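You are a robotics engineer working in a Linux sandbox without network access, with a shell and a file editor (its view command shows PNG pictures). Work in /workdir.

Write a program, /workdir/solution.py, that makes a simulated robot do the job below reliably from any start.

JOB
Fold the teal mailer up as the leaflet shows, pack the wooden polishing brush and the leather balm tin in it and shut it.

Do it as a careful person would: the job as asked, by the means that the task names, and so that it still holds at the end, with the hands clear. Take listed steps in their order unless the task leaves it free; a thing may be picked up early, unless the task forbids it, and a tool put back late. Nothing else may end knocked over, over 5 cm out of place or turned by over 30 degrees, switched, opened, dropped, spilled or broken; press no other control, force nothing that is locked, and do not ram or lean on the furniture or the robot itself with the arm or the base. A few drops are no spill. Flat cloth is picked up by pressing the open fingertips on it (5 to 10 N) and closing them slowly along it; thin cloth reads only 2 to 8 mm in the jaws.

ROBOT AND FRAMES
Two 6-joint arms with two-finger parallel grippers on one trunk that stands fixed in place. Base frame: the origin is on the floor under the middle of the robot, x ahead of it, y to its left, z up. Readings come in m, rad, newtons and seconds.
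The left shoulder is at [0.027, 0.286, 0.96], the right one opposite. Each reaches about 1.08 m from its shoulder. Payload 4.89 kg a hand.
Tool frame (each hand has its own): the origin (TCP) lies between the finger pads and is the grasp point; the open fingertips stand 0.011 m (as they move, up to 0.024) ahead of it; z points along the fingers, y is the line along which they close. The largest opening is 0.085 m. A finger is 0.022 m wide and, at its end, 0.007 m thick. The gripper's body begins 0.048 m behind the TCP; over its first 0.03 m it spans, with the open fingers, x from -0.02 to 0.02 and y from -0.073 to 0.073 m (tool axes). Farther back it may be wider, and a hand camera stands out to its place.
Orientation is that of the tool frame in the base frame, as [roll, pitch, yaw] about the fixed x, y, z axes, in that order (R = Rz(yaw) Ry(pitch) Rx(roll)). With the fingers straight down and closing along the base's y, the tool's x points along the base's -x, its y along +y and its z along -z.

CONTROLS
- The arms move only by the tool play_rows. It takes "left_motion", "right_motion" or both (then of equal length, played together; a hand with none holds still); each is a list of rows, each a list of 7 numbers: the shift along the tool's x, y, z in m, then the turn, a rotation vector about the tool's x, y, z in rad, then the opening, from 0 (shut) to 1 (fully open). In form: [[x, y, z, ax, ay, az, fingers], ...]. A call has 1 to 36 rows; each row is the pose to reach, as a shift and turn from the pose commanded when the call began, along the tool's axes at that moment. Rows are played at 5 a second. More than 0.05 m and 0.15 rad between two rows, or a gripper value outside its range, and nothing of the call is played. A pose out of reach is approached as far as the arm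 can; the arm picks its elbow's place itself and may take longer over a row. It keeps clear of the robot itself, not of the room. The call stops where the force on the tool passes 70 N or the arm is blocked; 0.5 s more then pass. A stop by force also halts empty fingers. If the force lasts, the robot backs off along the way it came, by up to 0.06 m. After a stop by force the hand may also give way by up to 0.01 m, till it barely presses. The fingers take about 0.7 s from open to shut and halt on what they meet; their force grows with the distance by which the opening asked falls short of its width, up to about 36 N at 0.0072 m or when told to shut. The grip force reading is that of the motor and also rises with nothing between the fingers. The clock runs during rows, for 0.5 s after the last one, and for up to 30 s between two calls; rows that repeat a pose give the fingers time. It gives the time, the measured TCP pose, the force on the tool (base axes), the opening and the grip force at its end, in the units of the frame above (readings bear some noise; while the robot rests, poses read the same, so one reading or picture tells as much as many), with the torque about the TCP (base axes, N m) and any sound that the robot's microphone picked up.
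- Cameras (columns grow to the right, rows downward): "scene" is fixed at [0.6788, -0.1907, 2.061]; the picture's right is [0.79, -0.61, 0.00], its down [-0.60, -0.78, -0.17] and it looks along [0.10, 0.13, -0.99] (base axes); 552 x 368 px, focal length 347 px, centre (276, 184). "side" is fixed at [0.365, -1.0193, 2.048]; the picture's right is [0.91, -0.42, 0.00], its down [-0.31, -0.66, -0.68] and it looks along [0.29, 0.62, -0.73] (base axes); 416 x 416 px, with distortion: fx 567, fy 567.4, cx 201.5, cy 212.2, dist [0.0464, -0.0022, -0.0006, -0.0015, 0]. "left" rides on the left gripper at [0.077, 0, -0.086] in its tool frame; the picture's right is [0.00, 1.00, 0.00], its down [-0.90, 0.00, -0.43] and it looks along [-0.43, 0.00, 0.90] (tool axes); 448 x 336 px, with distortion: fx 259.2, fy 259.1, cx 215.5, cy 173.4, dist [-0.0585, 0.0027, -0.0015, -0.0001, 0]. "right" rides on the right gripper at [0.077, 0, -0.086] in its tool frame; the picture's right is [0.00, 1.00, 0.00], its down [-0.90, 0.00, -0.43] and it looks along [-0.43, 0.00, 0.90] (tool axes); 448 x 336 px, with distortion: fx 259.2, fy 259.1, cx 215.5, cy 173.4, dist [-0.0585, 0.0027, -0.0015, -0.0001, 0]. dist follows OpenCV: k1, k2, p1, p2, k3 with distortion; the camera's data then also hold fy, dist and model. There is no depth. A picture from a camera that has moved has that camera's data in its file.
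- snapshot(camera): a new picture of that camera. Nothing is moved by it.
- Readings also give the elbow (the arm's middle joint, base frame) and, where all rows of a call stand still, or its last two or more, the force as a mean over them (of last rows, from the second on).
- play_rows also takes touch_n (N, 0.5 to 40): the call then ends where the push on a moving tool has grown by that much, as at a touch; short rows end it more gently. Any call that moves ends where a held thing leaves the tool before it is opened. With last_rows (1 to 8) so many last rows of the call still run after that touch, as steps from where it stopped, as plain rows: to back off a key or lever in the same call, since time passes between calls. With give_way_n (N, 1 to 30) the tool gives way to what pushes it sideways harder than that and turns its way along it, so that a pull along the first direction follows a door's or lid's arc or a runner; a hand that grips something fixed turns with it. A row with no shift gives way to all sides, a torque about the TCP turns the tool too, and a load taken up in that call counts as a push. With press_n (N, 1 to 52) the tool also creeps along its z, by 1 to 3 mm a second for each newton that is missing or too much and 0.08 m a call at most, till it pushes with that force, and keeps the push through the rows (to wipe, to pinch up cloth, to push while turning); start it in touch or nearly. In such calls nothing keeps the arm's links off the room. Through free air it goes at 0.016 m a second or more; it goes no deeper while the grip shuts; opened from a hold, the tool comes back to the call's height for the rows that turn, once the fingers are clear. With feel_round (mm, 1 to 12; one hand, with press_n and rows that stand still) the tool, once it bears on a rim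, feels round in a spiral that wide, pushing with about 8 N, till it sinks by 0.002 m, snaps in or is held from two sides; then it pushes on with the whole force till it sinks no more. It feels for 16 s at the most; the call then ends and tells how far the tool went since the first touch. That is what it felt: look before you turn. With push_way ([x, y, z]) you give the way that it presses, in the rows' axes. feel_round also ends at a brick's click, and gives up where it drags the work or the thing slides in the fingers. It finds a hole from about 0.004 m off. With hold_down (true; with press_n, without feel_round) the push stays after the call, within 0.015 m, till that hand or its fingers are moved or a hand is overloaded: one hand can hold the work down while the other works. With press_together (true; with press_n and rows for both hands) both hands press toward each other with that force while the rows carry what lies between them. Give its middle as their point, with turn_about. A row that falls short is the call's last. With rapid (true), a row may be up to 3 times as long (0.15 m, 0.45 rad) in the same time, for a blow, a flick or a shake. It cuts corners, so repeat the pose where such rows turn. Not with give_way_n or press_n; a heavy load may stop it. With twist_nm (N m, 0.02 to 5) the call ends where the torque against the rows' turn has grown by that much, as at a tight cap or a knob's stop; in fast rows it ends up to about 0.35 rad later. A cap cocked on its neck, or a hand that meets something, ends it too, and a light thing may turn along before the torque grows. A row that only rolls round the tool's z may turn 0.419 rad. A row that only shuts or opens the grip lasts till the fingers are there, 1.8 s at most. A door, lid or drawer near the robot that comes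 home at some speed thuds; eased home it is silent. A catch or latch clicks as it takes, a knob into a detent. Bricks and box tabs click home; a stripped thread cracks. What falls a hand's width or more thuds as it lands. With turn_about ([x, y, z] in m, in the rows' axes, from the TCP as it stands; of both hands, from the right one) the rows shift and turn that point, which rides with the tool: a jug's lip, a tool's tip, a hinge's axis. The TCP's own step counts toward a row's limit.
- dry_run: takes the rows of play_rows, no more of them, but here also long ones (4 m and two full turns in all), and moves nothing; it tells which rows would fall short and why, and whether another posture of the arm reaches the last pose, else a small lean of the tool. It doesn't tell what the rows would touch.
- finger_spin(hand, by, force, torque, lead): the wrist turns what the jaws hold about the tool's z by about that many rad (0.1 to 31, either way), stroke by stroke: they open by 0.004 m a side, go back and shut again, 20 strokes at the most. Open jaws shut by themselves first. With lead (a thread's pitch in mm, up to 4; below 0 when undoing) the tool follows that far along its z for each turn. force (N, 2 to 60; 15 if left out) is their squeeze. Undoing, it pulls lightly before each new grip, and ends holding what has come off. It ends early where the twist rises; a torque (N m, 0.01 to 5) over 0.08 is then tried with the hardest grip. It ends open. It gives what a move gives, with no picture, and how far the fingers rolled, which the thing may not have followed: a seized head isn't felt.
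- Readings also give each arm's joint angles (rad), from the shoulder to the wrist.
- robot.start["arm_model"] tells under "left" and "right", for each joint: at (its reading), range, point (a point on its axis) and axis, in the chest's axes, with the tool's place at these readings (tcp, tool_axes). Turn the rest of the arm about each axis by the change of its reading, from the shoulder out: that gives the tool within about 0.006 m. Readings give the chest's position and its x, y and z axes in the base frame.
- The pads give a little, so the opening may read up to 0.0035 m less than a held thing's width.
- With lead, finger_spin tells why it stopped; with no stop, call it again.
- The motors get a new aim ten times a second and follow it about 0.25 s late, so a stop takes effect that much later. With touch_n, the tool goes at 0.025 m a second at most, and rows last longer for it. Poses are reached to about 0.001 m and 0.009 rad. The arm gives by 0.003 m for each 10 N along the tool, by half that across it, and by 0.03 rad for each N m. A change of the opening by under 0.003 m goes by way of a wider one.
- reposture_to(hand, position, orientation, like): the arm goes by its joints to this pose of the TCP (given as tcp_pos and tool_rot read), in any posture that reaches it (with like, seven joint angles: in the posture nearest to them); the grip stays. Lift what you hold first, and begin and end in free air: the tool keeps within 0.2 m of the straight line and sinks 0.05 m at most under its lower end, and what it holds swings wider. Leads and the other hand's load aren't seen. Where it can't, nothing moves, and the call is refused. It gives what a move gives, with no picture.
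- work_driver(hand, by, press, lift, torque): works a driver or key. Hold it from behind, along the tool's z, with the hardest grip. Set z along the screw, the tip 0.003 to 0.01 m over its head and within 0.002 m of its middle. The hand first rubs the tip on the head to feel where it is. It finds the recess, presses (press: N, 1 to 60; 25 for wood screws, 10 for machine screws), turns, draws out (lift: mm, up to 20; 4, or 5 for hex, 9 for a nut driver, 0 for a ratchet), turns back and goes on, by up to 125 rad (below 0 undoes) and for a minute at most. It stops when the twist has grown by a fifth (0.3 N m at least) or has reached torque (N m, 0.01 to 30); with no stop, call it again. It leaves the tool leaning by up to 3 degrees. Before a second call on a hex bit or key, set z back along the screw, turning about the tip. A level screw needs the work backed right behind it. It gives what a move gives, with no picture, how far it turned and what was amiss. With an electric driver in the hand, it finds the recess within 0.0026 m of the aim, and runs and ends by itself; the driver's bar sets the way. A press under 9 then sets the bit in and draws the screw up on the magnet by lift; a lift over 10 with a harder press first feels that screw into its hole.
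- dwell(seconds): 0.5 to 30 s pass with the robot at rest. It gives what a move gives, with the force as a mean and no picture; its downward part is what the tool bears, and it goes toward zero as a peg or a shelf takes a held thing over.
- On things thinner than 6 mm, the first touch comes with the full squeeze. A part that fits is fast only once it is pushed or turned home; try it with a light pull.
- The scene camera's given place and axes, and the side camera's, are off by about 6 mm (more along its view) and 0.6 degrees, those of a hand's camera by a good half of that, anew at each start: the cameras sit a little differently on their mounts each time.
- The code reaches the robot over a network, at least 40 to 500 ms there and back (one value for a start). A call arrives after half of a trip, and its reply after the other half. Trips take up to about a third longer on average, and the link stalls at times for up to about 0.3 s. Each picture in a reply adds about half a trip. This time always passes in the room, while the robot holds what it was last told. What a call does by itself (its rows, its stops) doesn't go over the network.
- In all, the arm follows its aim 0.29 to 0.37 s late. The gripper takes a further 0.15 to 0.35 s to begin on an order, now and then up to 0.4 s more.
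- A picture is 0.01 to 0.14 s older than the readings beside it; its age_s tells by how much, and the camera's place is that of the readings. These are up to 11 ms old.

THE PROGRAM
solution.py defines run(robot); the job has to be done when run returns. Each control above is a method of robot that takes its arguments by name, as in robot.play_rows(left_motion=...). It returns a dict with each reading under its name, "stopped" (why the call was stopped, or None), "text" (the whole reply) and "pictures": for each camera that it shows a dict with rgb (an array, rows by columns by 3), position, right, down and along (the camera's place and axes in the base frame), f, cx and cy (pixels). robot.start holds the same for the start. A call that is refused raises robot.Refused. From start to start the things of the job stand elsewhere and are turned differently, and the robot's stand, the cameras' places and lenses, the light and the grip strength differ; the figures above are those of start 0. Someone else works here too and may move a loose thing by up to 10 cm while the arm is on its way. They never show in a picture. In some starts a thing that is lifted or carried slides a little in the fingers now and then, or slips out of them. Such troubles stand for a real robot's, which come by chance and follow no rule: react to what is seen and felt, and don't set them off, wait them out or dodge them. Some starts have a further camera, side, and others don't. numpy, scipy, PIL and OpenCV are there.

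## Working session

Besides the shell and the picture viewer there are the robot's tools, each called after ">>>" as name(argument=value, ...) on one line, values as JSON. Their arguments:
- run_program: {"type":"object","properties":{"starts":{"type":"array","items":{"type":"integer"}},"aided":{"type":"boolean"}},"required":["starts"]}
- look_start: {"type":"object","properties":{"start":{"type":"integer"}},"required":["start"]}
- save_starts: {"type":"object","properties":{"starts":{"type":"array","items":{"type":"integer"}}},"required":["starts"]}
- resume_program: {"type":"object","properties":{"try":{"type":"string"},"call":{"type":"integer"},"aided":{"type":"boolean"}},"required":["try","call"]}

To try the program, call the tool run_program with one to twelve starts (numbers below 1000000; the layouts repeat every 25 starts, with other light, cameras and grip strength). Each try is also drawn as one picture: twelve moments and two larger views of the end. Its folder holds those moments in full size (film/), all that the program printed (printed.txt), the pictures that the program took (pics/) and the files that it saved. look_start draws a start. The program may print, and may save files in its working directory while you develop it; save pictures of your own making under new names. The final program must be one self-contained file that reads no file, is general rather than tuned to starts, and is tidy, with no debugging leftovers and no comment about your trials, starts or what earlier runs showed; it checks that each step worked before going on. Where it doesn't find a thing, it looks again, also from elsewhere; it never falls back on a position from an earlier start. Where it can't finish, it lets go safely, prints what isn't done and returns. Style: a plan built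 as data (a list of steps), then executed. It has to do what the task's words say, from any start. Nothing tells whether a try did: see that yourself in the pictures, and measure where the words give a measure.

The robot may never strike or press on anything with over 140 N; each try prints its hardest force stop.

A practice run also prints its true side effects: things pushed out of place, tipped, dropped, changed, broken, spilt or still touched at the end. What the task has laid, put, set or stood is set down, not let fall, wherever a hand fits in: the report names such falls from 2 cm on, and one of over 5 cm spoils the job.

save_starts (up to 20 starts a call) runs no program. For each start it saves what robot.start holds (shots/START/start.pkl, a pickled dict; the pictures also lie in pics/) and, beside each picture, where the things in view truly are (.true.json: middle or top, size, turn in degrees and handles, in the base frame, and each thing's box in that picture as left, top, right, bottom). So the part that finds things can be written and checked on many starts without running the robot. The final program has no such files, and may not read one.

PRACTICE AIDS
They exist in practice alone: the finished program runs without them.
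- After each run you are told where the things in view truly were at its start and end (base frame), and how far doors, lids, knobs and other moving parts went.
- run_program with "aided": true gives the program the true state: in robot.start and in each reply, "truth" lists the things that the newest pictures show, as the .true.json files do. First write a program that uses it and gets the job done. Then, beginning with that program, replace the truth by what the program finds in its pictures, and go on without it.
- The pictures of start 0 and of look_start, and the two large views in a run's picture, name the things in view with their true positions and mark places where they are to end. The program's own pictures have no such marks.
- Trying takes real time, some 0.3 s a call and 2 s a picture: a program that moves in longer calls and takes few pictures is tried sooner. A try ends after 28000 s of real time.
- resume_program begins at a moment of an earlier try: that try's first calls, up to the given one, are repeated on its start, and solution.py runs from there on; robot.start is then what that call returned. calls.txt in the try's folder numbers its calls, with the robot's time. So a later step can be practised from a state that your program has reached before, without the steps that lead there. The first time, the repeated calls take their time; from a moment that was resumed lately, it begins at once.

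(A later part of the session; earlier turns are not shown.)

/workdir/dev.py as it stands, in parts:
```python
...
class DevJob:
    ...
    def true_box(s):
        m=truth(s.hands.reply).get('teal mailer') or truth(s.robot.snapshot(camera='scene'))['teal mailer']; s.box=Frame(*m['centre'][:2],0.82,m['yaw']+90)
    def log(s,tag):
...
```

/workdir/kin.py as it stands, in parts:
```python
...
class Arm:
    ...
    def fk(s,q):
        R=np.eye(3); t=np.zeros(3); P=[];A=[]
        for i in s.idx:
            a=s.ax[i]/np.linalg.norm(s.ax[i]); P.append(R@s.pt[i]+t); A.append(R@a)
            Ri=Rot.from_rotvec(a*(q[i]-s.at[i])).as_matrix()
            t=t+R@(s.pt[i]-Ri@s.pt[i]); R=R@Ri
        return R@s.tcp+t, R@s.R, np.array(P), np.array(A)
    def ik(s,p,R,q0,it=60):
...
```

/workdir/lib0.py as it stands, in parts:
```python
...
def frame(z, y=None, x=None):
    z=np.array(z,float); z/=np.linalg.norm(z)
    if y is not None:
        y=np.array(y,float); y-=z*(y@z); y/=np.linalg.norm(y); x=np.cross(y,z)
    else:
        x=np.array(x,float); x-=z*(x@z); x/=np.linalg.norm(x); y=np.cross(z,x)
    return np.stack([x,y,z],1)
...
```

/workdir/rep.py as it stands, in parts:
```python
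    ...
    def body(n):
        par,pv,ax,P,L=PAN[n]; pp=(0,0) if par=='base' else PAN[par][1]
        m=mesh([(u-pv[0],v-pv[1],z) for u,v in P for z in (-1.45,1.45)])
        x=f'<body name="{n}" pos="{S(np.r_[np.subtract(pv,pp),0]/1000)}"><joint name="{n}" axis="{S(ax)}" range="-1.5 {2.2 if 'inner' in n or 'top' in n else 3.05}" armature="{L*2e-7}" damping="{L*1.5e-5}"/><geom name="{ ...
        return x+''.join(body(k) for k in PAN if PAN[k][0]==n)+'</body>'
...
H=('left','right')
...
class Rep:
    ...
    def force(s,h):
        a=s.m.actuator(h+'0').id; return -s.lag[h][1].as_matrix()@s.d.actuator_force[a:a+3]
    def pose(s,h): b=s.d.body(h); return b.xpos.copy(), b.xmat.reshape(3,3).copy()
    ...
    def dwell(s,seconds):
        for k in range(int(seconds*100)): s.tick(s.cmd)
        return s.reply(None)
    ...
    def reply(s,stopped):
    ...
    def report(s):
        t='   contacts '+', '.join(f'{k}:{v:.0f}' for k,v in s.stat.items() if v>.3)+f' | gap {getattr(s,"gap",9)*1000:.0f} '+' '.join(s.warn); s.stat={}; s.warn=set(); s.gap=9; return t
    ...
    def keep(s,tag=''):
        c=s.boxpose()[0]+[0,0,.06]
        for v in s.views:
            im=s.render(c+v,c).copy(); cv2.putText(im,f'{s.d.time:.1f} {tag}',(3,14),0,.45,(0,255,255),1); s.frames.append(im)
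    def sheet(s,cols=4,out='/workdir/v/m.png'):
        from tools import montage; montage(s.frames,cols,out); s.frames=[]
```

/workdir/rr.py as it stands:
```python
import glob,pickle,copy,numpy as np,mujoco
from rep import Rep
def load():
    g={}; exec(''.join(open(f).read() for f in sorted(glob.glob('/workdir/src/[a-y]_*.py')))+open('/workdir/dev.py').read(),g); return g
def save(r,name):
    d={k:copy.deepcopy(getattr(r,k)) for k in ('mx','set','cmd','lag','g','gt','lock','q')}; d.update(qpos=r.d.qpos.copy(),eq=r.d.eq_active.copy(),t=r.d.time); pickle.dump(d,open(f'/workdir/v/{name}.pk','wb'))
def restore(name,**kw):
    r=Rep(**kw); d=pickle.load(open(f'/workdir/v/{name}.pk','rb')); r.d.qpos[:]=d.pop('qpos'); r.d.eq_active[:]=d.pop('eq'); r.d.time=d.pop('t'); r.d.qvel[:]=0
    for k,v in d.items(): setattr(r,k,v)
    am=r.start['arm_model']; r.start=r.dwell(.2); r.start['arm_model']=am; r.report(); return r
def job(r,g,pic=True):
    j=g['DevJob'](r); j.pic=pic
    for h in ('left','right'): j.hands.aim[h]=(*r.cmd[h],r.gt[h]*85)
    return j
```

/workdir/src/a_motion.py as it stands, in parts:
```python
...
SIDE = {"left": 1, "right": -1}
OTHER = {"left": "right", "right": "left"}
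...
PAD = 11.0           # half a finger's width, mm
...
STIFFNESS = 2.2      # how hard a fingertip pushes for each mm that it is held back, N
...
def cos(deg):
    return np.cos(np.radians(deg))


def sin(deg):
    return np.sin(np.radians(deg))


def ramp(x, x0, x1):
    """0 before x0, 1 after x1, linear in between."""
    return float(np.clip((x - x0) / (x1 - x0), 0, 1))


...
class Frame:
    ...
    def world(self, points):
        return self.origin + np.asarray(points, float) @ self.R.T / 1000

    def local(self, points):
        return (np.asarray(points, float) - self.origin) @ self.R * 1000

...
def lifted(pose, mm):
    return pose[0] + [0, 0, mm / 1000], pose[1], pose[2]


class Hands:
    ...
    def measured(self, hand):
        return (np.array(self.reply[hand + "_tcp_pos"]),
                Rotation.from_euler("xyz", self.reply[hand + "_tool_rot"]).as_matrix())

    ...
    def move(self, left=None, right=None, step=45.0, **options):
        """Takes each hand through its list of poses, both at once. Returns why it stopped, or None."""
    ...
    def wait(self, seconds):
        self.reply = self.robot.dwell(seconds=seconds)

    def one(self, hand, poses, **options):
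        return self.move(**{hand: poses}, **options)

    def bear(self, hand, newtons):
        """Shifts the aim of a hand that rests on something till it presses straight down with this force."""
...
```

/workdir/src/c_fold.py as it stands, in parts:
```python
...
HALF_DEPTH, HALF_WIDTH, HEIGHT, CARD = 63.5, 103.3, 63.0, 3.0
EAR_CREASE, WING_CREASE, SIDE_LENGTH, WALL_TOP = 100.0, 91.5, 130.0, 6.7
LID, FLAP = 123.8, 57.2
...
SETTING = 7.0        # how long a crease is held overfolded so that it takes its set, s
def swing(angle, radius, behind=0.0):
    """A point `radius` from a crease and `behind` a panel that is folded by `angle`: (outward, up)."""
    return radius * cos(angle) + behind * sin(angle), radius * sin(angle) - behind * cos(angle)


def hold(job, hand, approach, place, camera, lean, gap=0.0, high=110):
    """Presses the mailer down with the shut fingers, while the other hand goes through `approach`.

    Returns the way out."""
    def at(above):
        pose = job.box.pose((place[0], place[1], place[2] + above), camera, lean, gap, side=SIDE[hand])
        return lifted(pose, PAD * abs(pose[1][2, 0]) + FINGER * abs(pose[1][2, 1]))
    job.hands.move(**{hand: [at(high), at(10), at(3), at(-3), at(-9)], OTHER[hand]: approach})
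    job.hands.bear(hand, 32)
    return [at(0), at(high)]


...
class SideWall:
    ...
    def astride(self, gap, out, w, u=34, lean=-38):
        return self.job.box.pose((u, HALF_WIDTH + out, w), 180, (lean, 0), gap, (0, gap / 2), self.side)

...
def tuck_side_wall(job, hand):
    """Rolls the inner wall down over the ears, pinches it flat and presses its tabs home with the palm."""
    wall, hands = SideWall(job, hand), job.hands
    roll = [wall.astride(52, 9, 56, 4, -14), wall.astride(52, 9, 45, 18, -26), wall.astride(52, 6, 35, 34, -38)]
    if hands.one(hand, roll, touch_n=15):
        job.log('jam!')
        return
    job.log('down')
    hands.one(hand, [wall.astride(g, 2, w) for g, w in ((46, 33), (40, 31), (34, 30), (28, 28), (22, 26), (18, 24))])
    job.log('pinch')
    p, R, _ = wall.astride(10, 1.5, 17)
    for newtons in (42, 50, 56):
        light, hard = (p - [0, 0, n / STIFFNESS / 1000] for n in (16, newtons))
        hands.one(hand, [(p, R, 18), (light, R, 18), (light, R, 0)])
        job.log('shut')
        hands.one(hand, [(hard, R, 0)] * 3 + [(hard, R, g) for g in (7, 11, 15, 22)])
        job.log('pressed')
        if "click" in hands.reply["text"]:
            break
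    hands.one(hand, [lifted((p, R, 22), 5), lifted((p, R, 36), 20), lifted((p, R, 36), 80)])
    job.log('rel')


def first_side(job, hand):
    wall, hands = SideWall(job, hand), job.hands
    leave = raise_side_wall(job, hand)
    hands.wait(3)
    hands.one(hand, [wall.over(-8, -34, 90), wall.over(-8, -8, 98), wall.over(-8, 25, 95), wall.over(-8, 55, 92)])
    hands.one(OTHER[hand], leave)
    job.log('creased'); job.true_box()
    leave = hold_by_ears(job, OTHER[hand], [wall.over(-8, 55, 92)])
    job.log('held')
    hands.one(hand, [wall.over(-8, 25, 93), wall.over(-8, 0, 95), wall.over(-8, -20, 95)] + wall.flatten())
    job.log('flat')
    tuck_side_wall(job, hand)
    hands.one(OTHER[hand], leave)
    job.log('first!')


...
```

```bash
cd /workdir; python3 - <<'E'
s=open('src/c_fold.py').read()
a=s.index('    hands.one(hand, [wall.astride(g, 2, w)'); b=s.index('def first_side')
s=s[:a]+'''    hands.one(hand, [wall.astride(g, 2, w) for g, w in ((48, 28), (44, 22), (38, 20), (32, 21), (27, 23), (23, 25), (19, 27), (15, 29))])
    job.log('pinch')
    p, R, _ = wall.astride(10, 1.5, 10)
    for newtons in (42, 50, 56):
        hands.one(hand, [(p, R, 15), (p, R, 15), (p, R, 0)])
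        job.log('shut')
        hard = hands.aim[hand][0] - [0, 0, (newtons - hands.force(hand)[2]) / STIFFNESS / 1000]
        hands.one(hand, [(hard, R, 0)] * 3 + [(hard, R, g) for g in (7, 11, 15, 22)])
        job.log('pressed')
        if "click" in hands.reply["text"]:
            break
    hands.one(hand, [lifted((p, R, 22), 12), lifted((p, R, 36), 25), lifted((p, R, 36), 80)])
    job.log('rel')


'''+s[b:]
open('src/c_fold.py','w').write(s)
E
cat > src/d_lid.py <<'E'


BACK_TILT = 86.0     # how the back wall stands once the side walls have caught its ears, degrees
HINGE = np.array([HALF_DEPTH, CARD / 2]) + swing(BACK_TILT, HEIGHT)   # the lid's crease (u, w)


def clamp(job, hand, approach=None, goal=None):
    """Takes a finished side wall between the jaws, and slides the mailer to `goal`. Returns the way out."""
    def at(frame, w, gap):
        return frame.pose((-25, HALF_WIDTH - WALL_TOP / 2, w), 180, (-22, 0), gap, side=SIDE[hand])
    job.hands.move(**{hand: [at(job.box, 120, 36), at(job.box, 42, 36), at(job.box, 42, 0)], OTHER[hand]: approach})
    if goal:
        job.hands.one(hand, [at(goal, 42.5, 0), at(goal, 41.5, 0)], step=15)
        job.box = goal
    return [at(job.box, 42, 30), at(job.box, 120, 30)]


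def fold_wing(job, hand):
    """Swings a wing round to the lid and holds it there, pushing low so that the lid stays up."""
    def at(angle, radius=33, height=30):
        early = ramp(angle, 120, 15)
        out, inward = swing(angle, radius, 1.5 + 11 * abs(cos(angle)) * early + 6.5 * sin(angle))
        u, w = HINGE + swing(BACK_TILT, height, -inward)
        return job.box.pose((u, WING_CREASE + out, w), 180, (15 * early - 30 * (1 - early), 38 + 10 * early), 0,
                            (-PAD * (1 - early) * ramp(angle, 90, 150), 0), SIDE[hand])
    job.hands.one(hand, [at(-20, 110, 70), at(-15, 75), at(-25)] + [at(a) for a in (10, 35, 60, 80)])
    job.log('80')
    job.hands.one(hand, [at(a) for a in (100, 120, 140, 155, 168, 174)])
    job.log('wing')
    job.hands.wait(SETTING - 2)
    job.log('set')
    job.hands.one(hand, [at(a) for a in (150, 125, 100)] + [at(80, 45), at(65, 75, 45), at(60, 110, 80)])
    job.log('rel')


def fold_tuck_flap(job, hand):
    """Takes the tuck flap loosely between the jaws and turns it forward about its crease."""
    crease = HINGE + swing(BACK_TILT, LID)

    def at(angle, radius, gap):
        u, w = crease + swing(BACK_TILT + angle, radius)
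        return job.box.pose((u, 35, w), 90, (90 - BACK_TILT - angle, 0), gap, side=SIDE[hand])
    job.hands.one(hand, [lifted(at(60, 140, 50), 0), at(0, FLAP + 25, 50), at(0, 16, 50), at(0, 16, 7)])
    job.log('on flap')
    job.hands.one(hand, [at(a, 16, 7) for a in range(8, 105, 8)])
    job.log('flap')
    job.hands.one(hand, [at(a, 16, 7) for a in range(96, 50, -8)] + [at(52, 16, 25), at(52, FLAP + 40, 25)])
    job.log('rel')


def shut_lid(job, hand):
    """Brings the lid down under one finger while the other keeps the tuck flap turned in."""
    def panels(lid, flap):
        crease = HINGE + swing(180 - lid, LID)
        return crease, 180 - lid + flap

    def tent(lid, flap, gap, lean):
        """The front finger's tip lies on the flap and the rear one's on the lid."""
        crease, bearing = panels(lid, flap)
        along = np.array(swing(180 - lid, 1)), np.array(swing(bearing, 1))
        corner = crease + CARD / 2 * np.tan(np.radians(flap / 2)) * along[0] + swing(180 - lid, 0, CARD / 2)
        across = np.array([cos(lean), -sin(lean)]) * gap
        on_lid, on_flap = np.linalg.solve(np.column_stack([-along[0], -along[1]]), across)
        u, w = corner + on_flap * along[1] + across / 2
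        return job.box.pose((u, 20, w), 90, (lean, 0), gap, side=SIDE[hand])
    first = tent(94, 55, 60, 55)
    leave = hold(job, OTHER[hand], [lifted(first, 40)], (-10, HALF_WIDTH + 5, HEIGHT + 1), 90, (0, 30))
    job.log('held')
    for p in ((94, 55, 60, 55), (80, 60, 60, 45), (65, 70, 60, 30), (50, 85, 60, 15), (40, 102, 60, 5), (32, 113, 60, 0), (26, 113, 60, 0), (20, 106, 60, 0), (12, 98, 60, -5)):
        job.hands.one(hand, [tent(*p)])
        job.log(str(p))
    job.hands.one(OTHER[hand], leave)
E
cat >> rr.py <<'E'
def boxed(x=.624,y=-.04,yaw=0,**kw):
    r=Rep(box=(x,y,yaw),**kw)
    for n,(q,mx) in {'front wall':(89.5,136),'back wall':(88,136),'ear':(90,157),'outer':(90,96),'top':(90,94),'inner':(90,110)}.items():
        for i,k in enumerate(r.names):
            if n in k: r.d.qpos[r.qa[i]]=np.radians(q); r.mx[i]=np.radians(mx); r.set[i]=.58*np.radians(mx)
    r.d.eq_active[:]=1; r.lock={'left':True,'right':True}
    am=r.start['arm_model']; r.start=r.dwell(.5); r.start['arm_model']=am; r.report(); return r
E
cat > t8.py <<'E'
from rr import *
g=load(); r=boxed(muf=.8,mut=.4); j=job(r,g); H=j.hands; r.views=[(-.45,.35,.3)]
j.pic=False; j.log('start'); j.pic=True
leave=g['clamp'](j,'right',[j.box.pose((0,250,170),180,(0,30))],g['Frame'](.675,-.03,.82,0)); j.log('slid')
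g['fold_wing'](j,'left')
l2=g['clamp'](j,'left'); H.one('right',leave); j.log('swap')
j.pic=False; g['fold_wing'](j,'right'); j.pic=True
g['fold_tuck_flap'](j,'right'); H.one('left',l2); j.log('done'); save(r,'W')
r.sheet()
E
time python3 t8.py
```

```text
start t=1 ([0, 0, 1], 0, 0) F=88 B=87 lfe=89 rfe=89 lbe=89 rbe=89 lo=90 ro=90 lt=85 rt=85 li=95 ri=95 L [0, 0, 0] R [0, 0, 0] w 85 85 
   contacts  | gap 9000 
slid t=4 ([0, 1, 2], 0, 0) F=84 B=85 lfe=89 rfe=89 lbe=89 rbe=89 lo=89 ro=90 lt=85 rt=74 li=95 ri=106 L [0, 0, 0] R [0, 0, 4] w 0 8 
   contacts right pad>right outer wall:46, right pad>right inner wall:48 | gap 270 
80 t=8 ([-1, -2, 4], 1, 1) F=85 B=91 Lid=12 lfe=90 rfe=90 lbe=89 rbe=90 lo=90 ro=91 lt=85 rt=83 li=94 ri=97 lw=64 L [3, 4, 0] R [-3, -3, 1] w -0 8 
   contacts right pad>right outer wall:48, right pad>right inner wall:45, left pad>left lid wing:6 | gap 154 
wing t=10 ([3, -2, 2], -1, 0) F=84 B=84 Lid=-4 lfe=89 rfe=90 lbe=90 rbe=90 lo=89 ro=90 lt=83 rt=78 li=96 ri=103 lw=155 L [-3, 1, 0] R [3, -1, 1] w -0 8 
   contacts left pad>left lid wing:8, right pad>right outer wall:46, right pad>right inner wall:44, left foll>left lid wing:8 | gap 101 
set t=15 ([3, -1, 2], -1, 1) F=84 B=84 Lid=-3 lfe=89 rfe=90 lbe=90 rbe=90 lo=89 ro=90 lt=83 rt=76 li=97 ri=104 lw=155 L [-2, 1, 0] R [2, -1, 1] w -0 8 
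   contacts left pad>left lid wing:4, right pad>right outer wall:48, right pad>right inner wall:47 | gap 101 
rel t=18 ([2, 1, 2], 0, 0) F=84 B=85 Lid=3 lfe=89 rfe=89 lbe=89 rbe=89 lo=89 ro=90 lt=85 rt=74 li=95 ri=107 lw=90 L [0, 0, 0] R [0, 0, 0] w 0 8 
   contacts right pad>right outer wall:47, right pad>right inner wall:47, left pad>left lid wing:2 | gap 101 
swap t=21 ([3, -1, 2], 0, 0) F=84 B=85 Lid=3 lfe=89 rfe=89 lbe=89 rbe=89 lo=90 ro=89 lt=74 rt=85 li=106 ri=95 lw=90 L [0, 0, 1] R [0, 0, 0] w 8 30 
   contacts right pad>right outer wall:50, right pad>right inner wall:48, left pad>left outer wall:44, left pad>left inner wall:44 | gap 60 
80 t=26 ([4, 2, 4], 0, 2) F=84 B=91 Lid=12 lfe=90 rfe=90 lbe=90 rbe=89 lo=90 ro=90 lt=81 rt=85 li=99 ri=95 lw=90 rw=69 L [-2, 3, 0] R [2, -3, 1] w 9 -0 
   contacts left pad>left outer wall:46, left pad>left inner wall:44, right pad>right lid wing:5 | gap 92 
wing t=28 ([5, 1, 2], 1, 1) F=84 B=84 Lid=-3 lfe=90 rfe=89 lbe=90 rbe=90 lo=90 ro=89 lt=78 rt=83 li=103 ri=96 lw=90 rw=151 L [2, 1, 1] R [-2, -1, 0] w 8 -0 
   contacts right pad>right lid wing:7, left pad>left outer wall:46, left pad>left inner wall:45, right foll>right lid wing:8 | gap 100 
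set t=33 ([6, 1, 3], 1, 1) F=84 B=84 Lid=-3 lfe=90 rfe=89 lbe=90 rbe=90 lo=90 ro=89 lt=76 rt=83 li=104 ri=96 lw=90 rw=151 L [2, 1, 1] R [-2, -1, 0] w 8 -0 
   contacts right pad>right lid wing:4, left pad>left outer wall:46, left pad>left inner wall:44 | gap 101 
rel t=35 ([4, -1, 3], 0, 1) F=84 B=85 Lid=3 lfe=89 rfe=89 lbe=89 rbe=89 lo=90 ro=89 lt=74 rt=85 li=106 ri=95 lw=90 rw=88 L [0, 0, 0] R [0, 0, 0] w 8 0 
   contacts right pad>right lid wing:3, left pad>left outer wall:45, left pad>left inner wall:45 | gap 101 
on flap t=41 ([5, -1, 3], 0, 1) F=84 B=85 Lid=4 lfe=89 rfe=89 lbe=89 rbe=89 lo=90 ro=89 lt=74 rt=85 li=106 ri=95 lw=90 rw=88 L [0, 0, 0] R [0, 0, 0] w 8 7 
   contacts left pad>left outer wall:48, left pad>left inner wall:48, right pad>tuck flap:1 | gap 88 
flap t=45 ([6, -1, 3], 0, 1) F=84 B=85 Lid=11 T=92 lfe=89 rfe=89 lbe=89 rbe=89 lo=90 ro=89 lt=73 rt=85 li=107 ri=95 lw=90 rw=88 L [1, 0, 0] R [-1, 0, 4] w 8 7 
   contacts left pad>left outer wall:43, left pad>left inner wall:49, right pad>tuck flap:12 | gap 37 right arm3 near table right arm2 near table
rel t=47 ([6, -1, 3], 0, 1) F=84 B=85 Lid=3 T=47 lfe=89 rfe=89 lbe=89 rbe=89 lo=90 ro=89 lt=74 rt=85 li=106 ri=95 lw=90 rw=88 L [0, 0, 0] R [0, 0, 0] w 8 25 
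   contacts right pad>tuck flap:6, left pad>left outer wall:47, left pad>left inner wall:48, right foll>tuck flap:0 | gap 38 right arm3 near table
done t=48 ([6, 0, 1], 0, 0) F=84 B=85 Lid=3 T=47 lfe=89 rfe=89 lbe=89 rbe=89 lo=89 ro=89 lt=85 rt=85 li=95 ri=95 lw=90 rw=88 L [0, 0, 0] R [0, 0, 0] w 30 25 
   contacts left pad>left outer wall:40, left pad>left inner wall:40 | gap 67 
real	0m37.686s
user	0m37.366s
sys	0m0.181s
```

View /workdir/v/m.png

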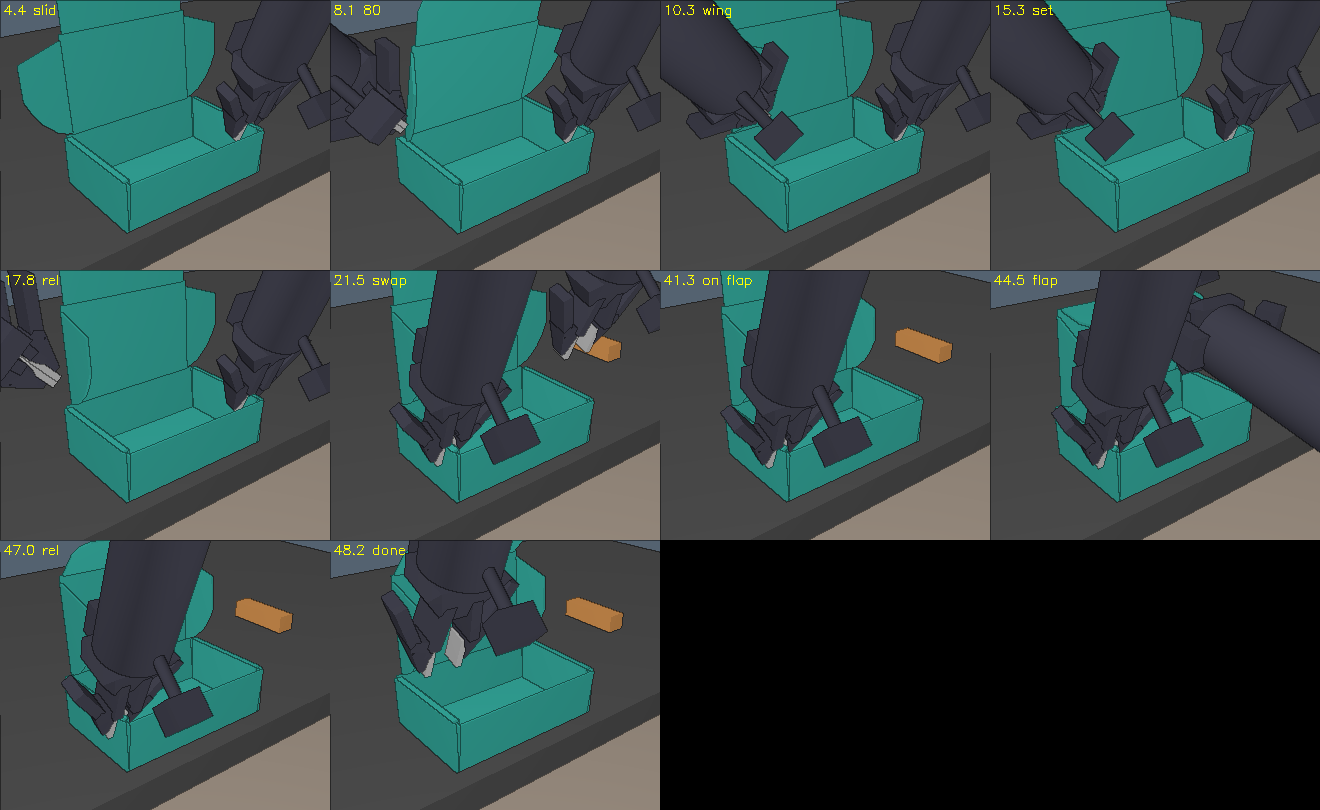

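```bash
cd /workdir; cat kin.py; cat t6.py; python3 - <<'E'
from kin import load
import numpy as np
from rr import load as L
g=L(); A=load()['right']; print(A.at, getattr(A,'lo',None), getattr(A,'hi',None))
F=g['Frame'](.675,-.03,.82,0); q=A.at.copy()
q,e=A.ik(*F.pose((0,35,250),90,(0,0),7,side=-1)[:2],q,it=200)
for a in range(0,105,13):
    u,w=np.array([76.,188])+g['swing'](86+a,16); p,R,_=F.pose((u,35,w),90,(4-a,0),7,side=-1); q,e=A.ik(p,R,q,it=50)
    print(a,q.round(2),round(e,4),np.round(A.fk(q)[2][2:],2).tolist())
E
```

```text
import numpy as np, pickle
from scipy.spatial.transform import Rotation as Rot
class Arm:
    def __init__(s, m, chest=(0,0,0.96)):
        s.at=np.array(m['at']); s.rng=np.array(m['range']); s.pt=np.array(m['point'])+chest; s.ax=np.array(m['axis'])
        s.tcp=np.array(m['tcp'])+chest; s.R=np.array(m['tool_axes']).T
        s.idx=[0,1,3,4,5,6]
    def fk(s,q):
        R=np.eye(3); t=np.zeros(3); P=[];A=[]
        for i in s.idx:
            a=s.ax[i]/np.linalg.norm(s.ax[i]); P.append(R@s.pt[i]+t); A.append(R@a)
            Ri=Rot.from_rotvec(a*(q[i]-s.at[i])).as_matrix()
            t=t+R@(s.pt[i]-Ri@s.pt[i]); R=R@Ri
        return R@s.tcp+t, R@s.R, np.array(P), np.array(A)
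    def ik(s,p,R,q0,it=60):
        q=np.array(q0,float)
        for _ in range(it):
            p1,R1,P,A=s.fk(q)
            e=np.r_[p-p1,0.3*Rot.from_matrix(R@R1.T).as_rotvec()]
            if np.linalg.norm(e)<1e-5: break
            J=np.r_[np.cross(A,p1-P).T,0.3*A.T]
            d=J.T@np.linalg.solve(J@J.T+1e-5*np.eye(6),e)
            d*=min(1,0.3/np.abs(d).max())
            q[s.idx]+=d; q=np.clip(q,s.rng[:,0],s.rng[:,1])
        return q,np.linalg.norm(e)
def load():
    d=pickle.load(open('/workdir/shots/0/start.pkl','rb'))
    return {h:Arm(d['arm_model'][h]) for h in ('left','right')}
from rr import *
import kin
g=load(); globals().update(g); A=kin.load()['left']
box=Frame(.665,-.035,.82,0)
def peg(angle, radius, v, lean=60, turn=0, behind=12):
    out, up = swing(angle, radius, behind)
    return box.pose((HALF_DEPTH + out, v, up), -90 - turn, (lean * sin(turn), lean * cos(turn)))
def chk(P):
    q=A.at.copy(); p,R=A.fk(q)[:2]; cur=(p,R,0)
    for name,x in P:
        for y in between(cur,x): q,e=A.ik(y[0],y[1],q,it=30)
        cur=x; _,_,Pp,Ax=A.fk(q); print(name,round(e,4),q.round(2),'z',[round(k[2],2) for k in Pp])
for L in ([(0,135,175,60,0,-12),(18, 128, 124, 68, 6), (32, 122, 114, 76, 16), (45, 120, 102, 78, 27), (58, 120, 88, 72, 38),(72, 120, 72, 62, 45), (90, 120, 60, 52, 45)],
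 [(0,135,175,60,0,-12),(18, 125, 124, 64, 3), (32, 118, 116, 68, 9), (45, 115, 106, 68, 17), (58, 115, 94, 66, 26),(72, 115, 80, 58, 36), (90, 118, 65, 48, 45)]):
    chk([(l,peg(*l)) for l in L]); print()
[-0.94579 -0.32219  0.       2.02598  1.70379  1.5708  -0.94579] None None
0 [ 0.29  0.76  0.    0.74  1.43  1.55 -1.28] 0.0 [[0.34, -0.33, 1.27], [0.71, -0.22, 1.3], [0.68, -0.09, 1.3], [0.76, -0.07, 1.19]]
13 [ 0.32  0.59  0.    1.08  1.82  1.62 -1.26] 0.0 [[0.28, -0.34, 1.31], [0.65, -0.22, 1.27], [0.61, -0.1, 1.27], [0.72, -0.07, 1.19]]
26 [ 0.35  0.49  0.    1.34  2.19  1.7  -1.25] 0.0 [[0.24, -0.35, 1.34], [0.6, -0.22, 1.23], [0.56, -0.1, 1.23], [0.68, -0.07, 1.18]]
39 [ 0.38  0.44  0.    1.55  2.57  1.78 -1.26] 0.0 [[0.23, -0.35, 1.34], [0.56, -0.21, 1.18], [0.51, -0.1, 1.18], [0.65, -0.07, 1.16]]
52 [ 0.41  0.45  0.    1.7   2.95  1.87 -1.29] 0.0 [[0.23, -0.34, 1.34], [0.53, -0.21, 1.13], [0.48, -0.09, 1.13], [0.62, -0.07, 1.13]]
65 [ 0.44  0.53  0.    1.8   3.34  1.95 -1.35] 0.0 [[0.25, -0.32, 1.33], [0.51, -0.2, 1.06], [0.46, -0.09, 1.06], [0.59, -0.07, 1.1]]
78 [ 0.46  0.65  0.    1.82  3.73  2.01 -1.44] 0.0 [[0.29, -0.3, 1.3], [0.51, -0.19, 0.99], [0.45, -0.08, 0.99], [0.58, -0.07, 1.06]]
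91 [ 0.46  0.81  0.    1.76  4.09  2.03 -1.54] 0.0 [[0.33, -0.28, 1.25], [0.52, -0.18, 0.92], [0.46, -0.07, 0.92], [0.57, -0.07, 1.02]]
104 [ 0.46  0.97  0.    1.65  4.38  2.02 -1.66] 0.0 [[0.37, -0.26, 1.2], [0.55, -0.17, 0.86], [0.49, -0.06, 0.86], [0.57, -0.07, 0.98]]
```

```bash
cd /workdir; python3 - <<'E'
s=open('src/d_lid.py').read()
a=s.index('def clamp'); b=s.index('def fold_wing')
s=s[:a]+'''def push_back(job, hand, goal):
    """Pushes the mailer by the foot of its front wall with two fingertips, which also sets it square."""
    def at(frame, u, w):
        return frame.pose((-HALF_DEPTH - CARD / 2 - u, 0, w), 180, (-25, 0), 80, (-PAD, 0))
    job.hands.one(hand, [at(job.box, 25, 130), at(job.box, 25, 22)])
    job.hands.one(hand, [at(job.box, 0, 22), at(goal, 0, 22), at(goal, 0, 22)], step=10)
    job.box = goal
    job.hands.one(hand, [at(goal, 25, 26), at(goal, 30, 130)])


def hold_by_floor(job, hand, approach):
    return hold(job, hand, approach, (-3, 36, CARD), 180, (-15, 10), high=130)


def hold_by_rim(job, hand, approach):
    return hold(job, hand, approach, (-10, HALF_WIDTH + 5, HEIGHT - 1), 90, (0, 30), high=60)


'''+s[b:]
s=s.replace('''    job.hands.one(hand, [at(-20, 110, 70), at(-15, 75), at(-25)] + [at(a) for a in (10, 35, 60, 80)])''','''    leave = hold_by_floor(job, OTHER[hand], [at(60, 120, 90), at(20, 115, 70), at(-15, 85, 40)])
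    job.hands.one(hand, [at(-22, 60), at(-25)] + [at(a) for a in (10, 35, 60, 80)])''')
s=s.replace('''at(60, 110, 80)])
    job.log('rel')''','''at(60, 110, 80)])
    job.hands.one(OTHER[hand], leave)
    job.log('rel')''')
a=s.index('def fold_tuck_flap'); b=s.index('def shut_lid')
s=s[:a]+'''def fold_tuck_flap(job, hand):
    """Takes the tuck flap between the jaws and turns it forward about its crease."""
    def at(angle, radius, gap):
        u, w = HINGE + swing(BACK_TILT - 3, LID) + swing(BACK_TILT - 3 + angle, radius)
        return job.box.pose((u, 25, w), 90, (93 - BACK_TILT - angle, 0), gap, side=SIDE[hand])
    leave = hold_by_rim(job, OTHER[hand], [at(45, 130, 60), at(15, FLAP + 40, 60)])
    job.hands.one(hand, [at(10, FLAP + 15, 60), at(6, 18, 60), at(6, 18, 0)])
    job.log('on flap')
    job.hands.one(hand, [at(a, 18, 0) for a in range(12, 93, 8)])
    job.log('flap')
    job.hands.one(hand, [at(a, 18, 0) for a in range(84, 43, -8)] + [at(44, 18, 30), at(44, FLAP + 40, 30)])
    job.hands.one(OTHER[hand], leave)
    job.log('rel')


'''+s[b:]
s=s.replace('''leave = hold(job, OTHER[hand], [lifted(first, 40)], (-10, HALF_WIDTH + 5, HEIGHT + 1), 90, (0, 30))''','leave = hold_by_rim(job, OTHER[hand], [lifted(first, 40)])')
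open('src/d_lid.py','w').write(s)
E
cat > t8.py <<'E'
from rr import *
g=load(); r=boxed(muf=.8,mut=.4); j=job(r,g); H=j.hands; r.views=[(-.45,.35,.3)]
j.pic=False; j.log('start')
g['push_back'](j,'right',g['Frame'](.675,-.04,.82,0)); j.log('slid'); j.true_box()
g['fold_wing'](j,'left'); j.true_box()
g['fold_wing'](j,'right'); j.true_box()
g['fold_tuck_flap'](j,'right'); j.log('done'); save(r,'W')
E
time python3 t8.py
```

```text
start t=1 ([0, 0, 1], 0, 0) F=88 B=87 lfe=89 rfe=89 lbe=89 rbe=89 lo=90 ro=90 lt=85 rt=85 li=95 ri=95 L [0, 0, 0] R [0, 0, 0] w 85 85 
   contacts  | gap 9000 
slid t=7 ([1, 0, 1], 0, 0) F=87 B=85 lfe=89 rfe=89 lbe=89 rbe=89 lo=89 ro=89 lt=85 rt=85 li=95 ri=95 L [0, 0, 0] R [0, 0, 0] w 85 80 
   contacts right pad>front wall:2 | gap 145 
80 t=14 ([-1, -1, 1], 0, 0) F=86 B=91 Lid=6 lfe=89 rfe=89 lbe=89 rbe=89 lo=90 ro=89 lt=85 rt=91 li=95 ri=88 lw=72 L [2, 3, 0] R [0, 2, 31] r[-1, 0, 14] w -0 -0 
   contacts right coup>right wall top:8, right coup>right inner wall:2, right pad>base:25, left pad>left lid wing:4 | gap 100 
wing t=16 ([0, -3, 1], 0, 0) F=85 B=84 Lid=-3 lfe=89 rfe=89 lbe=89 rbe=89 lo=89 ro=89 lt=84 rt=88 li=95 ri=91 lw=160 L [-2, 2, 2] R [0, -1, 31] r[-1, -1, 14] w -0 -0 
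   contacts right pad>base:26, left pad>left lid wing:12, right coup>right wall top:6, right coup>right inner wall:1, left foll>left lid wing:8 | gap 59 
set t=21 ([1, -3, 1], -1, 0) F=85 B=84 Lid=-4 lfe=89 rfe=89 lbe=90 rbe=89 lo=89 ro=89 lt=84 rt=86 li=96 ri=93 lw=158 L [-2, 1, 0] R [0, 1, 31] r[-1, 0, 14] w -0 -0 
   contacts right pad>base:28, left pad>left lid wing:3, right coup>right wall top:4, right coup>right inner wall:1 | gap 61 
rel t=25 ([1, -4, 1], -1, 0) F=85 B=85 Lid=2 lfe=89 rfe=89 lbe=89 rbe=89 lo=89 ro=89 lt=85 rt=85 li=95 ri=94 lw=92 L [0, 0, 0] R [0, 0, 0] w 0 0 
   contacts right pad>base:29, left pad>left lid wing:3, right coup>right wall top:3, right coup>right inner wall:1, left foll>left lid wing:1 | gap 60 
80 t=31 ([-1, 1, 1], 0, 0) F=85 B=91 Lid=7 lfe=89 rfe=89 lbe=89 rbe=89 lo=89 ro=90 lt=91 rt=85 li=89 ri=94 lw=92 rw=71 L [0, -2, 31] R [2, -3, 0] l[-1, 0, 14] w -0 -0 
   contacts left coup>left wall top:9, left coup>left inner wall:3, left pad>base:25, right pad>right lid wing:4 | gap 100 
wing t=34 ([0, 3, 1], 0, 0) F=85 B=84 Lid=-3 lfe=89 rfe=89 lbe=89 rbe=89 lo=89 ro=89 lt=88 rt=85 li=91 ri=95 lw=92 rw=162 L [0, 0, 31] R [-2, -2, 2] l[-1, 1, 14] w -0 -0 
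   contacts left pad>base:26, right pad>right lid wing:11, left coup>left wall top:6, left coup>left inner wall:2, right foll>right lid wing:9, left palm>left lid wing:2 | gap 59 
set t=39 ([0, 3, 1], 0, 0) F=85 B=84 Lid=-4 lfe=89 rfe=89 lbe=89 rbe=90 lo=89 ro=89 lt=86 rt=84 li=94 ri=95 lw=92 rw=159 L [0, -1, 31] R [-2, -1, 1] l[-1, 0, 14] w -0 0 
   contacts left pad>base:28, right pad>right lid wing:3, left coup>left wall top:4, left coup>left inner wall:1 | gap 62 
rel t=42 ([0, 4, 1], 0, 0) F=85 B=85 Lid=2 lfe=89 rfe=89 lbe=89 rbe=89 lo=89 ro=89 lt=85 rt=85 li=95 ri=94 lw=92 rw=93 L [0, 0, 0] R [0, 0, 0] w 0 0 
   contacts left pad>base:28, right pad>right lid wing:3, left coup>left wall top:3, left coup>left inner wall:1 | gap 59 
on flap t=52 ([4, -5, 2], 0, 0) F=85 B=84 Lid=2 T=3 lfe=89 rfe=89 lbe=89 rbe=89 lo=89 ro=89 lt=85 rt=85 li=95 ri=94 lw=92 rw=93 L [0, 0, 0] R [0, 0, 0] w 0 3 
   contacts left pad>left wall top:27, left pad>left outer wall:27, right pad>tuck flap:27 | gap 132 
flap t=55 ([89, -5, 9], 0, 7) F=85 B=91 Lid=21 T=55 lfe=89 rfe=89 lbe=89 rbe=89 lo=90 ro=90 lt=85 rt=85 li=95 ri=94 lw=92 rw=93 L [0, 0, 0] R [0, 0, 1] w 0 3 
   contacts right pad>tuck flap:42 | gap 126 
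rel t=58 ([43, -6, 1], 0, 0) F=85 B=90 Lid=10 T=27 lfe=89 rfe=89 lbe=89 rbe=89 lo=89 ro=89 lt=85 rt=85 li=95 ri=94 lw=92 rw=93 L [0, 0, 0] R [0, 0, 0] w 0 30 
   contacts right pad>tuck flap:46 | gap 127 
done t=58 ([43, -6, 1], 0, 0) F=85 B=90 Lid=10 T=27 lfe=89 rfe=89 lbe=89 rbe=89 lo=89 ro=89 lt=85 rt=85 li=95 ri=94 lw=92 rw=93 L [0, 0, 0] R [0, 0, 0] w 0 30 
   contacts  | gap 9000 
real	0m21.901s
user	0m21.803s
sys	0m0.172s
```

```bash
cd /workdir; sed -i 's/(-3, 36, CARD), 180, (-15, 10), high=130/(-3, 20, CARD), 180, (-15, 8), high=130/' src/d_lid.py; cat > t9.py <<'E'
from rr import *
g=load(); r=boxed(x=.675,muf=.8,mut=.4); j=job(r,g); H=j.hands; r.views=[(-.25,.1,.02)]; j.pic=False
def at(above,v=108.3,lean=30):
    pose=j.box.pose((-10,v,62+above),90,(0,lean)); return g['lifted'](pose,11*abs(pose[1][2,0]))
H.one('left',[at(60),at(10)])
for a in (3,0,-3,-6,-9,-12,-15):
    H.one('left',[at(a)]); j.log(str(a)); r.keep(str(a))
r.sheet()
E
python3 t9.py | cut -c1-50,100-
```

```text
3 t=5 ([0, 0, 1], 0, 0) F=87 B=86 lfe=89 rfe=89 lb [0, 0, 0] R [0, 0, 0] w 0 85 
   contacts  | gap 286 
0 t=6 ([0, 0, 1], 0, 0) F=87 B=86 lfe=89 rfe=89 lb [0, 0, 0] R [0, 0, 0] w 0 85 
   contacts  | gap 327 
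-3 t=7 ([0, 0, 1], 0, 0) F=87 B=86 lfe=89 rfe=89 lL [0, 0, 0] R [0, 0, 0] w 0 85 
   contacts  | gap 328 
-6 t=7 ([0, 0, 1], 0, 0) F=87 B=86 lfe=89 rfe=89 lL [0, 0, 4] R [0, 0, 0] w 0 85 
   contacts left pad>left wall top:3 | gap 329 
-9 t=8 ([0, 0, 1], 0, 0) F=87 B=86 lfe=89 rfe=89 lL [0, 1, 9] R [0, 0, 0] l[0, 1, 4] w 0 85 
   contacts left pad>left wall top:8 | gap 330 
-12 t=9 ([0, 0, 1], 0, 0) F=85 B=85 lfe=90 rfe=89  L [0, 1, 14] R [0, 0, 0] l[0, 1, 6] w 0 85 
   contacts left pad>left wall top:13 | gap 332 
-15 t=10 ([0, 0, 1], 0, 0) F=85 B=85 lfe=91 rfe=895 L [0, 2, 19] R [0, 0, 0] l[0, 2, 8] w 0 85 
   contacts left pad>left wall top:18 | gap 333 
```

View /workdir/v/m.png

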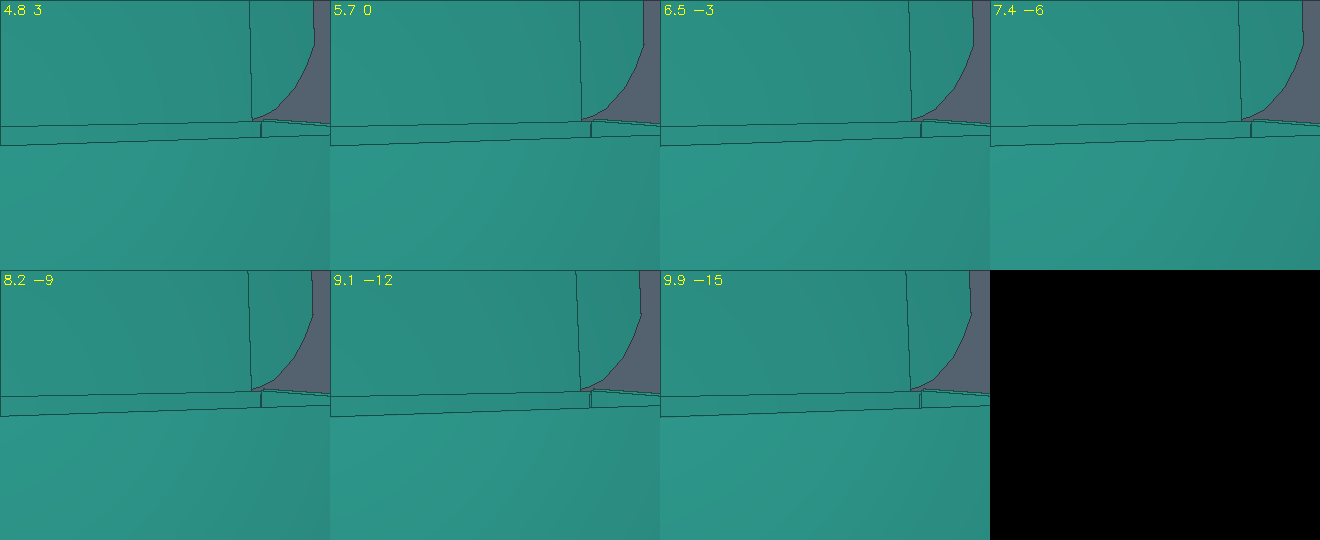

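```bash
cd /workdir; cat > t9.py <<'E'
from rr import *
g=load(); r=boxed(x=.675,muf=.8,mut=.4); j=job(r,g); H=j.hands; r.views=[(-.55,.2,.1)]; j.pic=False
def at(above,v=108.3,lean=30):
    pose=j.box.pose((-10,v,62+above),90,(0,lean)); return g['lifted'](pose,11*abs(pose[1][2,0]))
H.one('left',[at(60),at(10)])
for a in (-9,-15,-18,-21,-21,-21):
    H.one('left',[at(a)]); j.log(str(a)); print(j.box.local(H.measured('left')[0]).round(1))
r.keep(); H.wait(5); j.log('w');r.keep()
r.sheet(2)
E
python3 t9.py | cut -c1-40,70-
```

```text
-9 t=5 ([0, 0, 1], 0, 0) F=87 B=86 lfe=8ro=89 lt=85 rt=85 li=95 ri=95 L [0, 0, 9] R [0, 0, 0] l[0, 1, 4] w 0 85 
   contacts left pad>left wall top:8 | g
[-10.  121.   83.4]
-15 t=6 ([0, 0, 1], 0, 0) F=85 B=85 lfe= ro=89 lt=85 rt=85 li=95 ri=95 L [0, 1, 20] R [0, 0, 0] l[0, 2, 9] w 0 85 
   contacts left pad>left wall top:19 | 
[-10.  121.9  82.1]
-18 t=7 ([0, 0, 1], 0, 0) F=85 B=85 lfe= ro=89 lt=85 rt=85 li=95 ri=95 L [0, 3, 25] R [0, 0, 0] l[0, 2, 11] w 0 85 
   contacts left pad>left wall top:23 | 
[-10.  122.7  81. ]
-21 t=7 ([0, -1, 1], 0, 0) F=85 B=85 lfe1 ro=89 lt=84 rt=85 li=95 ri=95 L [0, 5, 27] R [0, 0, 0] l[0, 3, 12] w 0 85 
   contacts left pad>left wall top:28, lgap 335 
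[-10.  123.5  79.3]
-21 t=8 ([1, -7, 1], 0, 0) F=85 B=85 lfe9 ro=89 lt=85 rt=85 li=95 ri=95 L [0, -1, -2] R [0, 0, 0] w -0 85 
   contacts left pad>left outer wall:26 
[-10.  120.7  68.3]
-21 t=9 ([1, -7, 1], 0, 0) F=85 B=85 lfe9 ro=89 lt=85 rt=85 li=95 ri=95 L [0, 0, 0] R [0, 0, 0] w 0 85 
   contacts  | gap 336 
[-10.  120.2  67. ]
w t=14 ([1, -7, 1], 0, 0) F=85 B=85 lfe= ro=89 lt=85 rt=85 li=95 ri=95 L [0, 0, 0] R [0, 0, 0] w 0 85 
   contacts  | gap 336 
```

```bash
cd /workdir; python3 - <<'E'
s=open('src/c_fold.py').read()
s=s.replace("def hold(job, hand, approach, place, camera, lean, gap=0.0, high=110):","def hold(job, hand, approach, place, camera, lean, gap=0.0, high=110, newtons=32):")
s=s.replace("at(3), at(-3), at(-9)], OTHER[hand]: approach})\n    job.hands.bear(hand, 32)","at(3), at(-3), at(-0.28 * newtons)], OTHER[hand]: approach})\n    job.hands.bear(hand, newtons)")
open('src/c_fold.py','w').write(s)
s=open('src/d_lid.py').read()
s=s.replace("(-10, HALF_WIDTH + 5, HEIGHT - 1), 90, (0, 30), high=60)","(-20, HALF_WIDTH + 3, HEIGHT - 2), 90, (0, 24), high=60, newtons=10)")
s=s.replace("leave = hold_by_rim(job, OTHER[hand], [lifted(first, 40)])","job.hands.one(hand, [lifted(first, 40)])")
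s=s.replace("""        job.log(str(p))
    job.hands.one(OTHER[hand], leave)
""","""        job.log(str(p))
""").replace("job.box.pose((u, 20, w), 90, (lean, 0)","job.box.pose((u, 0, w), 90, (lean, 0)")
open('src/d_lid.py','w').write(s)
E
python3 t8.py | cut -c1-60,95- | tail -14; cat > t9.py <<'E'
from rr import *
import sys
g=load(); r=restore('W',muf=float(sys.argv[1]),mut=.35); j=job(r,g); H=j.hands; r.views=[(-.15,.65,.15)]; j.pic=True
for n,p,a in (('brush',(4,24,18),52),('tin',(23,-37,15.5),0)):
    b=r.m.body(n); k=r.m.jnt_qposadr[b.jntadr[0]]; a=np.radians(a)/2; r.d.qpos[k:k+7]=np.r_[j.box.world(p),np.cos(a),0,0,np.sin(a)]
H.one('left',[j.box.pose((-60,300,200),180,(0,0))])
g['shut_lid'](j,'right')
r.sheet()
E
python3 t9.py .7 | sed 's/lfe.*ri=[0-9]*//'
```

```text
wing t=34 ([0, 2, 1], 1, 0) F=84 B=84 Lid=-3 lfe=89 rfe=89 l84 li=95 ri=95 lw=93 rw=161 L [0, 3, 31] R [-2, -2, 2] l[-1, 2, 14] w -0 -0 
   contacts left pad>base:32, right pad>right lid wing:12, r5 
set t=39 ([0, 2, 1], 1, 0) F=84 B=84 Lid=-4 lfe=89 rfe=89 lb3 li=96 ri=96 lw=93 rw=159 L [1, 1, 31] R [-2, -1, 0] l[-1, 1, 14] w -0 -0 
   contacts left pad>base:31, right pad>right lid wing:3 | g
rel t=42 ([0, 2, 1], 1, 0) F=84 B=84 Lid=3 lfe=89 rfe=89 lbe li=95 ri=95 lw=93 rw=93 L [0, 0, 0] R [0, 0, 0] w 0 0 
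   contacts left pad>base:31, right pad>right lid wing:3, ri 
on flap t=49 ([0, 0, 1], 0, 0) F=85 B=84 T=5 lfe=91 rfe=89 l85 li=95 ri=95 lw=93 rw=93 L [0, 1, 8] R [-1, 0, 0] l[0, 1, 4] w -0 3 
   contacts left pad>left wall top:9, right pad>tuck flap:27
flap t=52 ([5, -2, 1], 2, 0) F=84 B=84 Lid=3 T=87 lfe=89 rfe4 rt=84 li=95 ri=95 lw=93 rw=93 L [2, 0, 7] R [-1, 0, 1] l[1, 0, 3] w 0 3 
   contacts right pad>tuck flap:33, left pad>left wall top:8
rel t=56 ([6, -3, 1], 2, 0) F=84 B=84 Lid=3 T=44 lfe=89 rfe= rt=85 li=95 ri=95 lw=93 rw=93 L [0, 0, 0] R [0, 0, 0] w 0 30 
   contacts right pad>tuck flap:29, left pad>left wall top:7
done t=56 ([6, -3, 1], 2, 0) F=84 B=84 Lid=3 T=44 lfe=89 rfe5 rt=85 li=95 ri=95 lw=93 rw=93 L [0, 0, 0] R [0, 0, 0] w 0 30 
   contacts  | gap 9000 
held t=62 ([0, 0, 1], 0, 0) F=85 B=85 Lid=3 T=44  lw=93 rw=93 L [0, 0, 0] R [0, 0, 0] w 0 60 
   contacts  | gap 135 right arm2 near table right arm1 near table right out of reach right stretched right arm3 near table
(94, 55, 60, 55) t=63 ([0, 0, 1], 0, 0) F=85 B=85 Lid=5 T=47  lw=93 rw=93 L [0, 0, 0] R [0, 0, 0] w 0 60 
   contacts right pad>tuck flap:1 | gap 249 right arm2 near table right arm1 near table right out of reach right stretched right arm3 near table
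(80, 60, 60, 45) t=64 ([0, 0, 1], 0, 0) F=85 B=88 Lid=10 T=62  lw=93 rw=93 L [0, 0, 0] R [0, 0, 2] w 0 60 
   contacts right pad>tuck flap:2, right pad>lid:0 | gap 231 right arm2 near table right arm1 near table right out of reach right stretched right arm3 near table
(65, 70, 60, 30) t=65 ([0, 0, 1], 0, 0) F=85 B=91 Lid=20 T=75  lw=93 rw=93 L [0, 0, 0] R [-1, 0, 5] r[0, 0, 2] w 0 60 
   contacts right pad>tuck flap:3, right pad>lid:2 | gap 216 right arm2 near table right arm1 near table right out of reach right stretched right arm3 near table
(50, 85, 60, 15) t=66 ([0, 0, 1], 0, 0) F=85 B=91 Lid=35 T=89  lw=93 rw=93 L [0, 0, 0] R [-3, 0, 7] r[-1, 0, 3] w 0 61 
   contacts right pad>lid:5, right pad>tuck flap:5 | gap 204 right arm2 near table right arm1 near table right out of reach right stretched right arm3 near table
(40, 102, 60, 5) t=67 ([18, 0, 1], 0, 0) F=85 B=91 Lid=54 T=76  lw=93 rw=93 L [0, 0, 0] R [-2, 0, 3] w 0 61 
   contacts right pad>lid:5, right pad>tuck flap:4 | gap 199 right arm2 near table right arm1 near table right out of reach right stretched right arm3 near table
(32, 113, 60, 0) t=68 ([27, 0, 1], 0, 0) F=85 B=91 Lid=65 T=66  lw=93 rw=93 L [0, 0, 0] R [-1, 0, 2] w 0 60 
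   contacts right pad>lid:3, right pad>tuck flap:4 | gap 198 right arm2 near table right arm1 near table right out of reach right stretched right arm3 near table
(26, 113, 60, 0) t=69 ([27, 0, 1], 0, 0) F=85 B=91 Lid=69 T=57  lw=93 rw=93 L [0, 0, 0] R [-1, 0, 2] w 0 60 
   contacts right pad>lid:2, right pad>tuck flap:3 | gap 198 right out of reach
(20, 106, 60, 0) t=70 ([26, 0, 1], 0, 0) F=85 B=91 Lid=73 T=47  lw=93 rw=93 L [0, 0, 0] R [1, 0, 2] w 0 60 
   contacts right pad>lid:2, right pad>tuck flap:2 | gap 199 right out of reach
(12, 98, 60, -5) t=71 ([23, 0, 1], 0, 0) F=85 B=91 Lid=79 T=47  lw=93 rw=93 L [0, 0, 0] R [1, 0, 2] w 0 60 
   contacts right pad>lid:2 | gap 200 right out of reach
```

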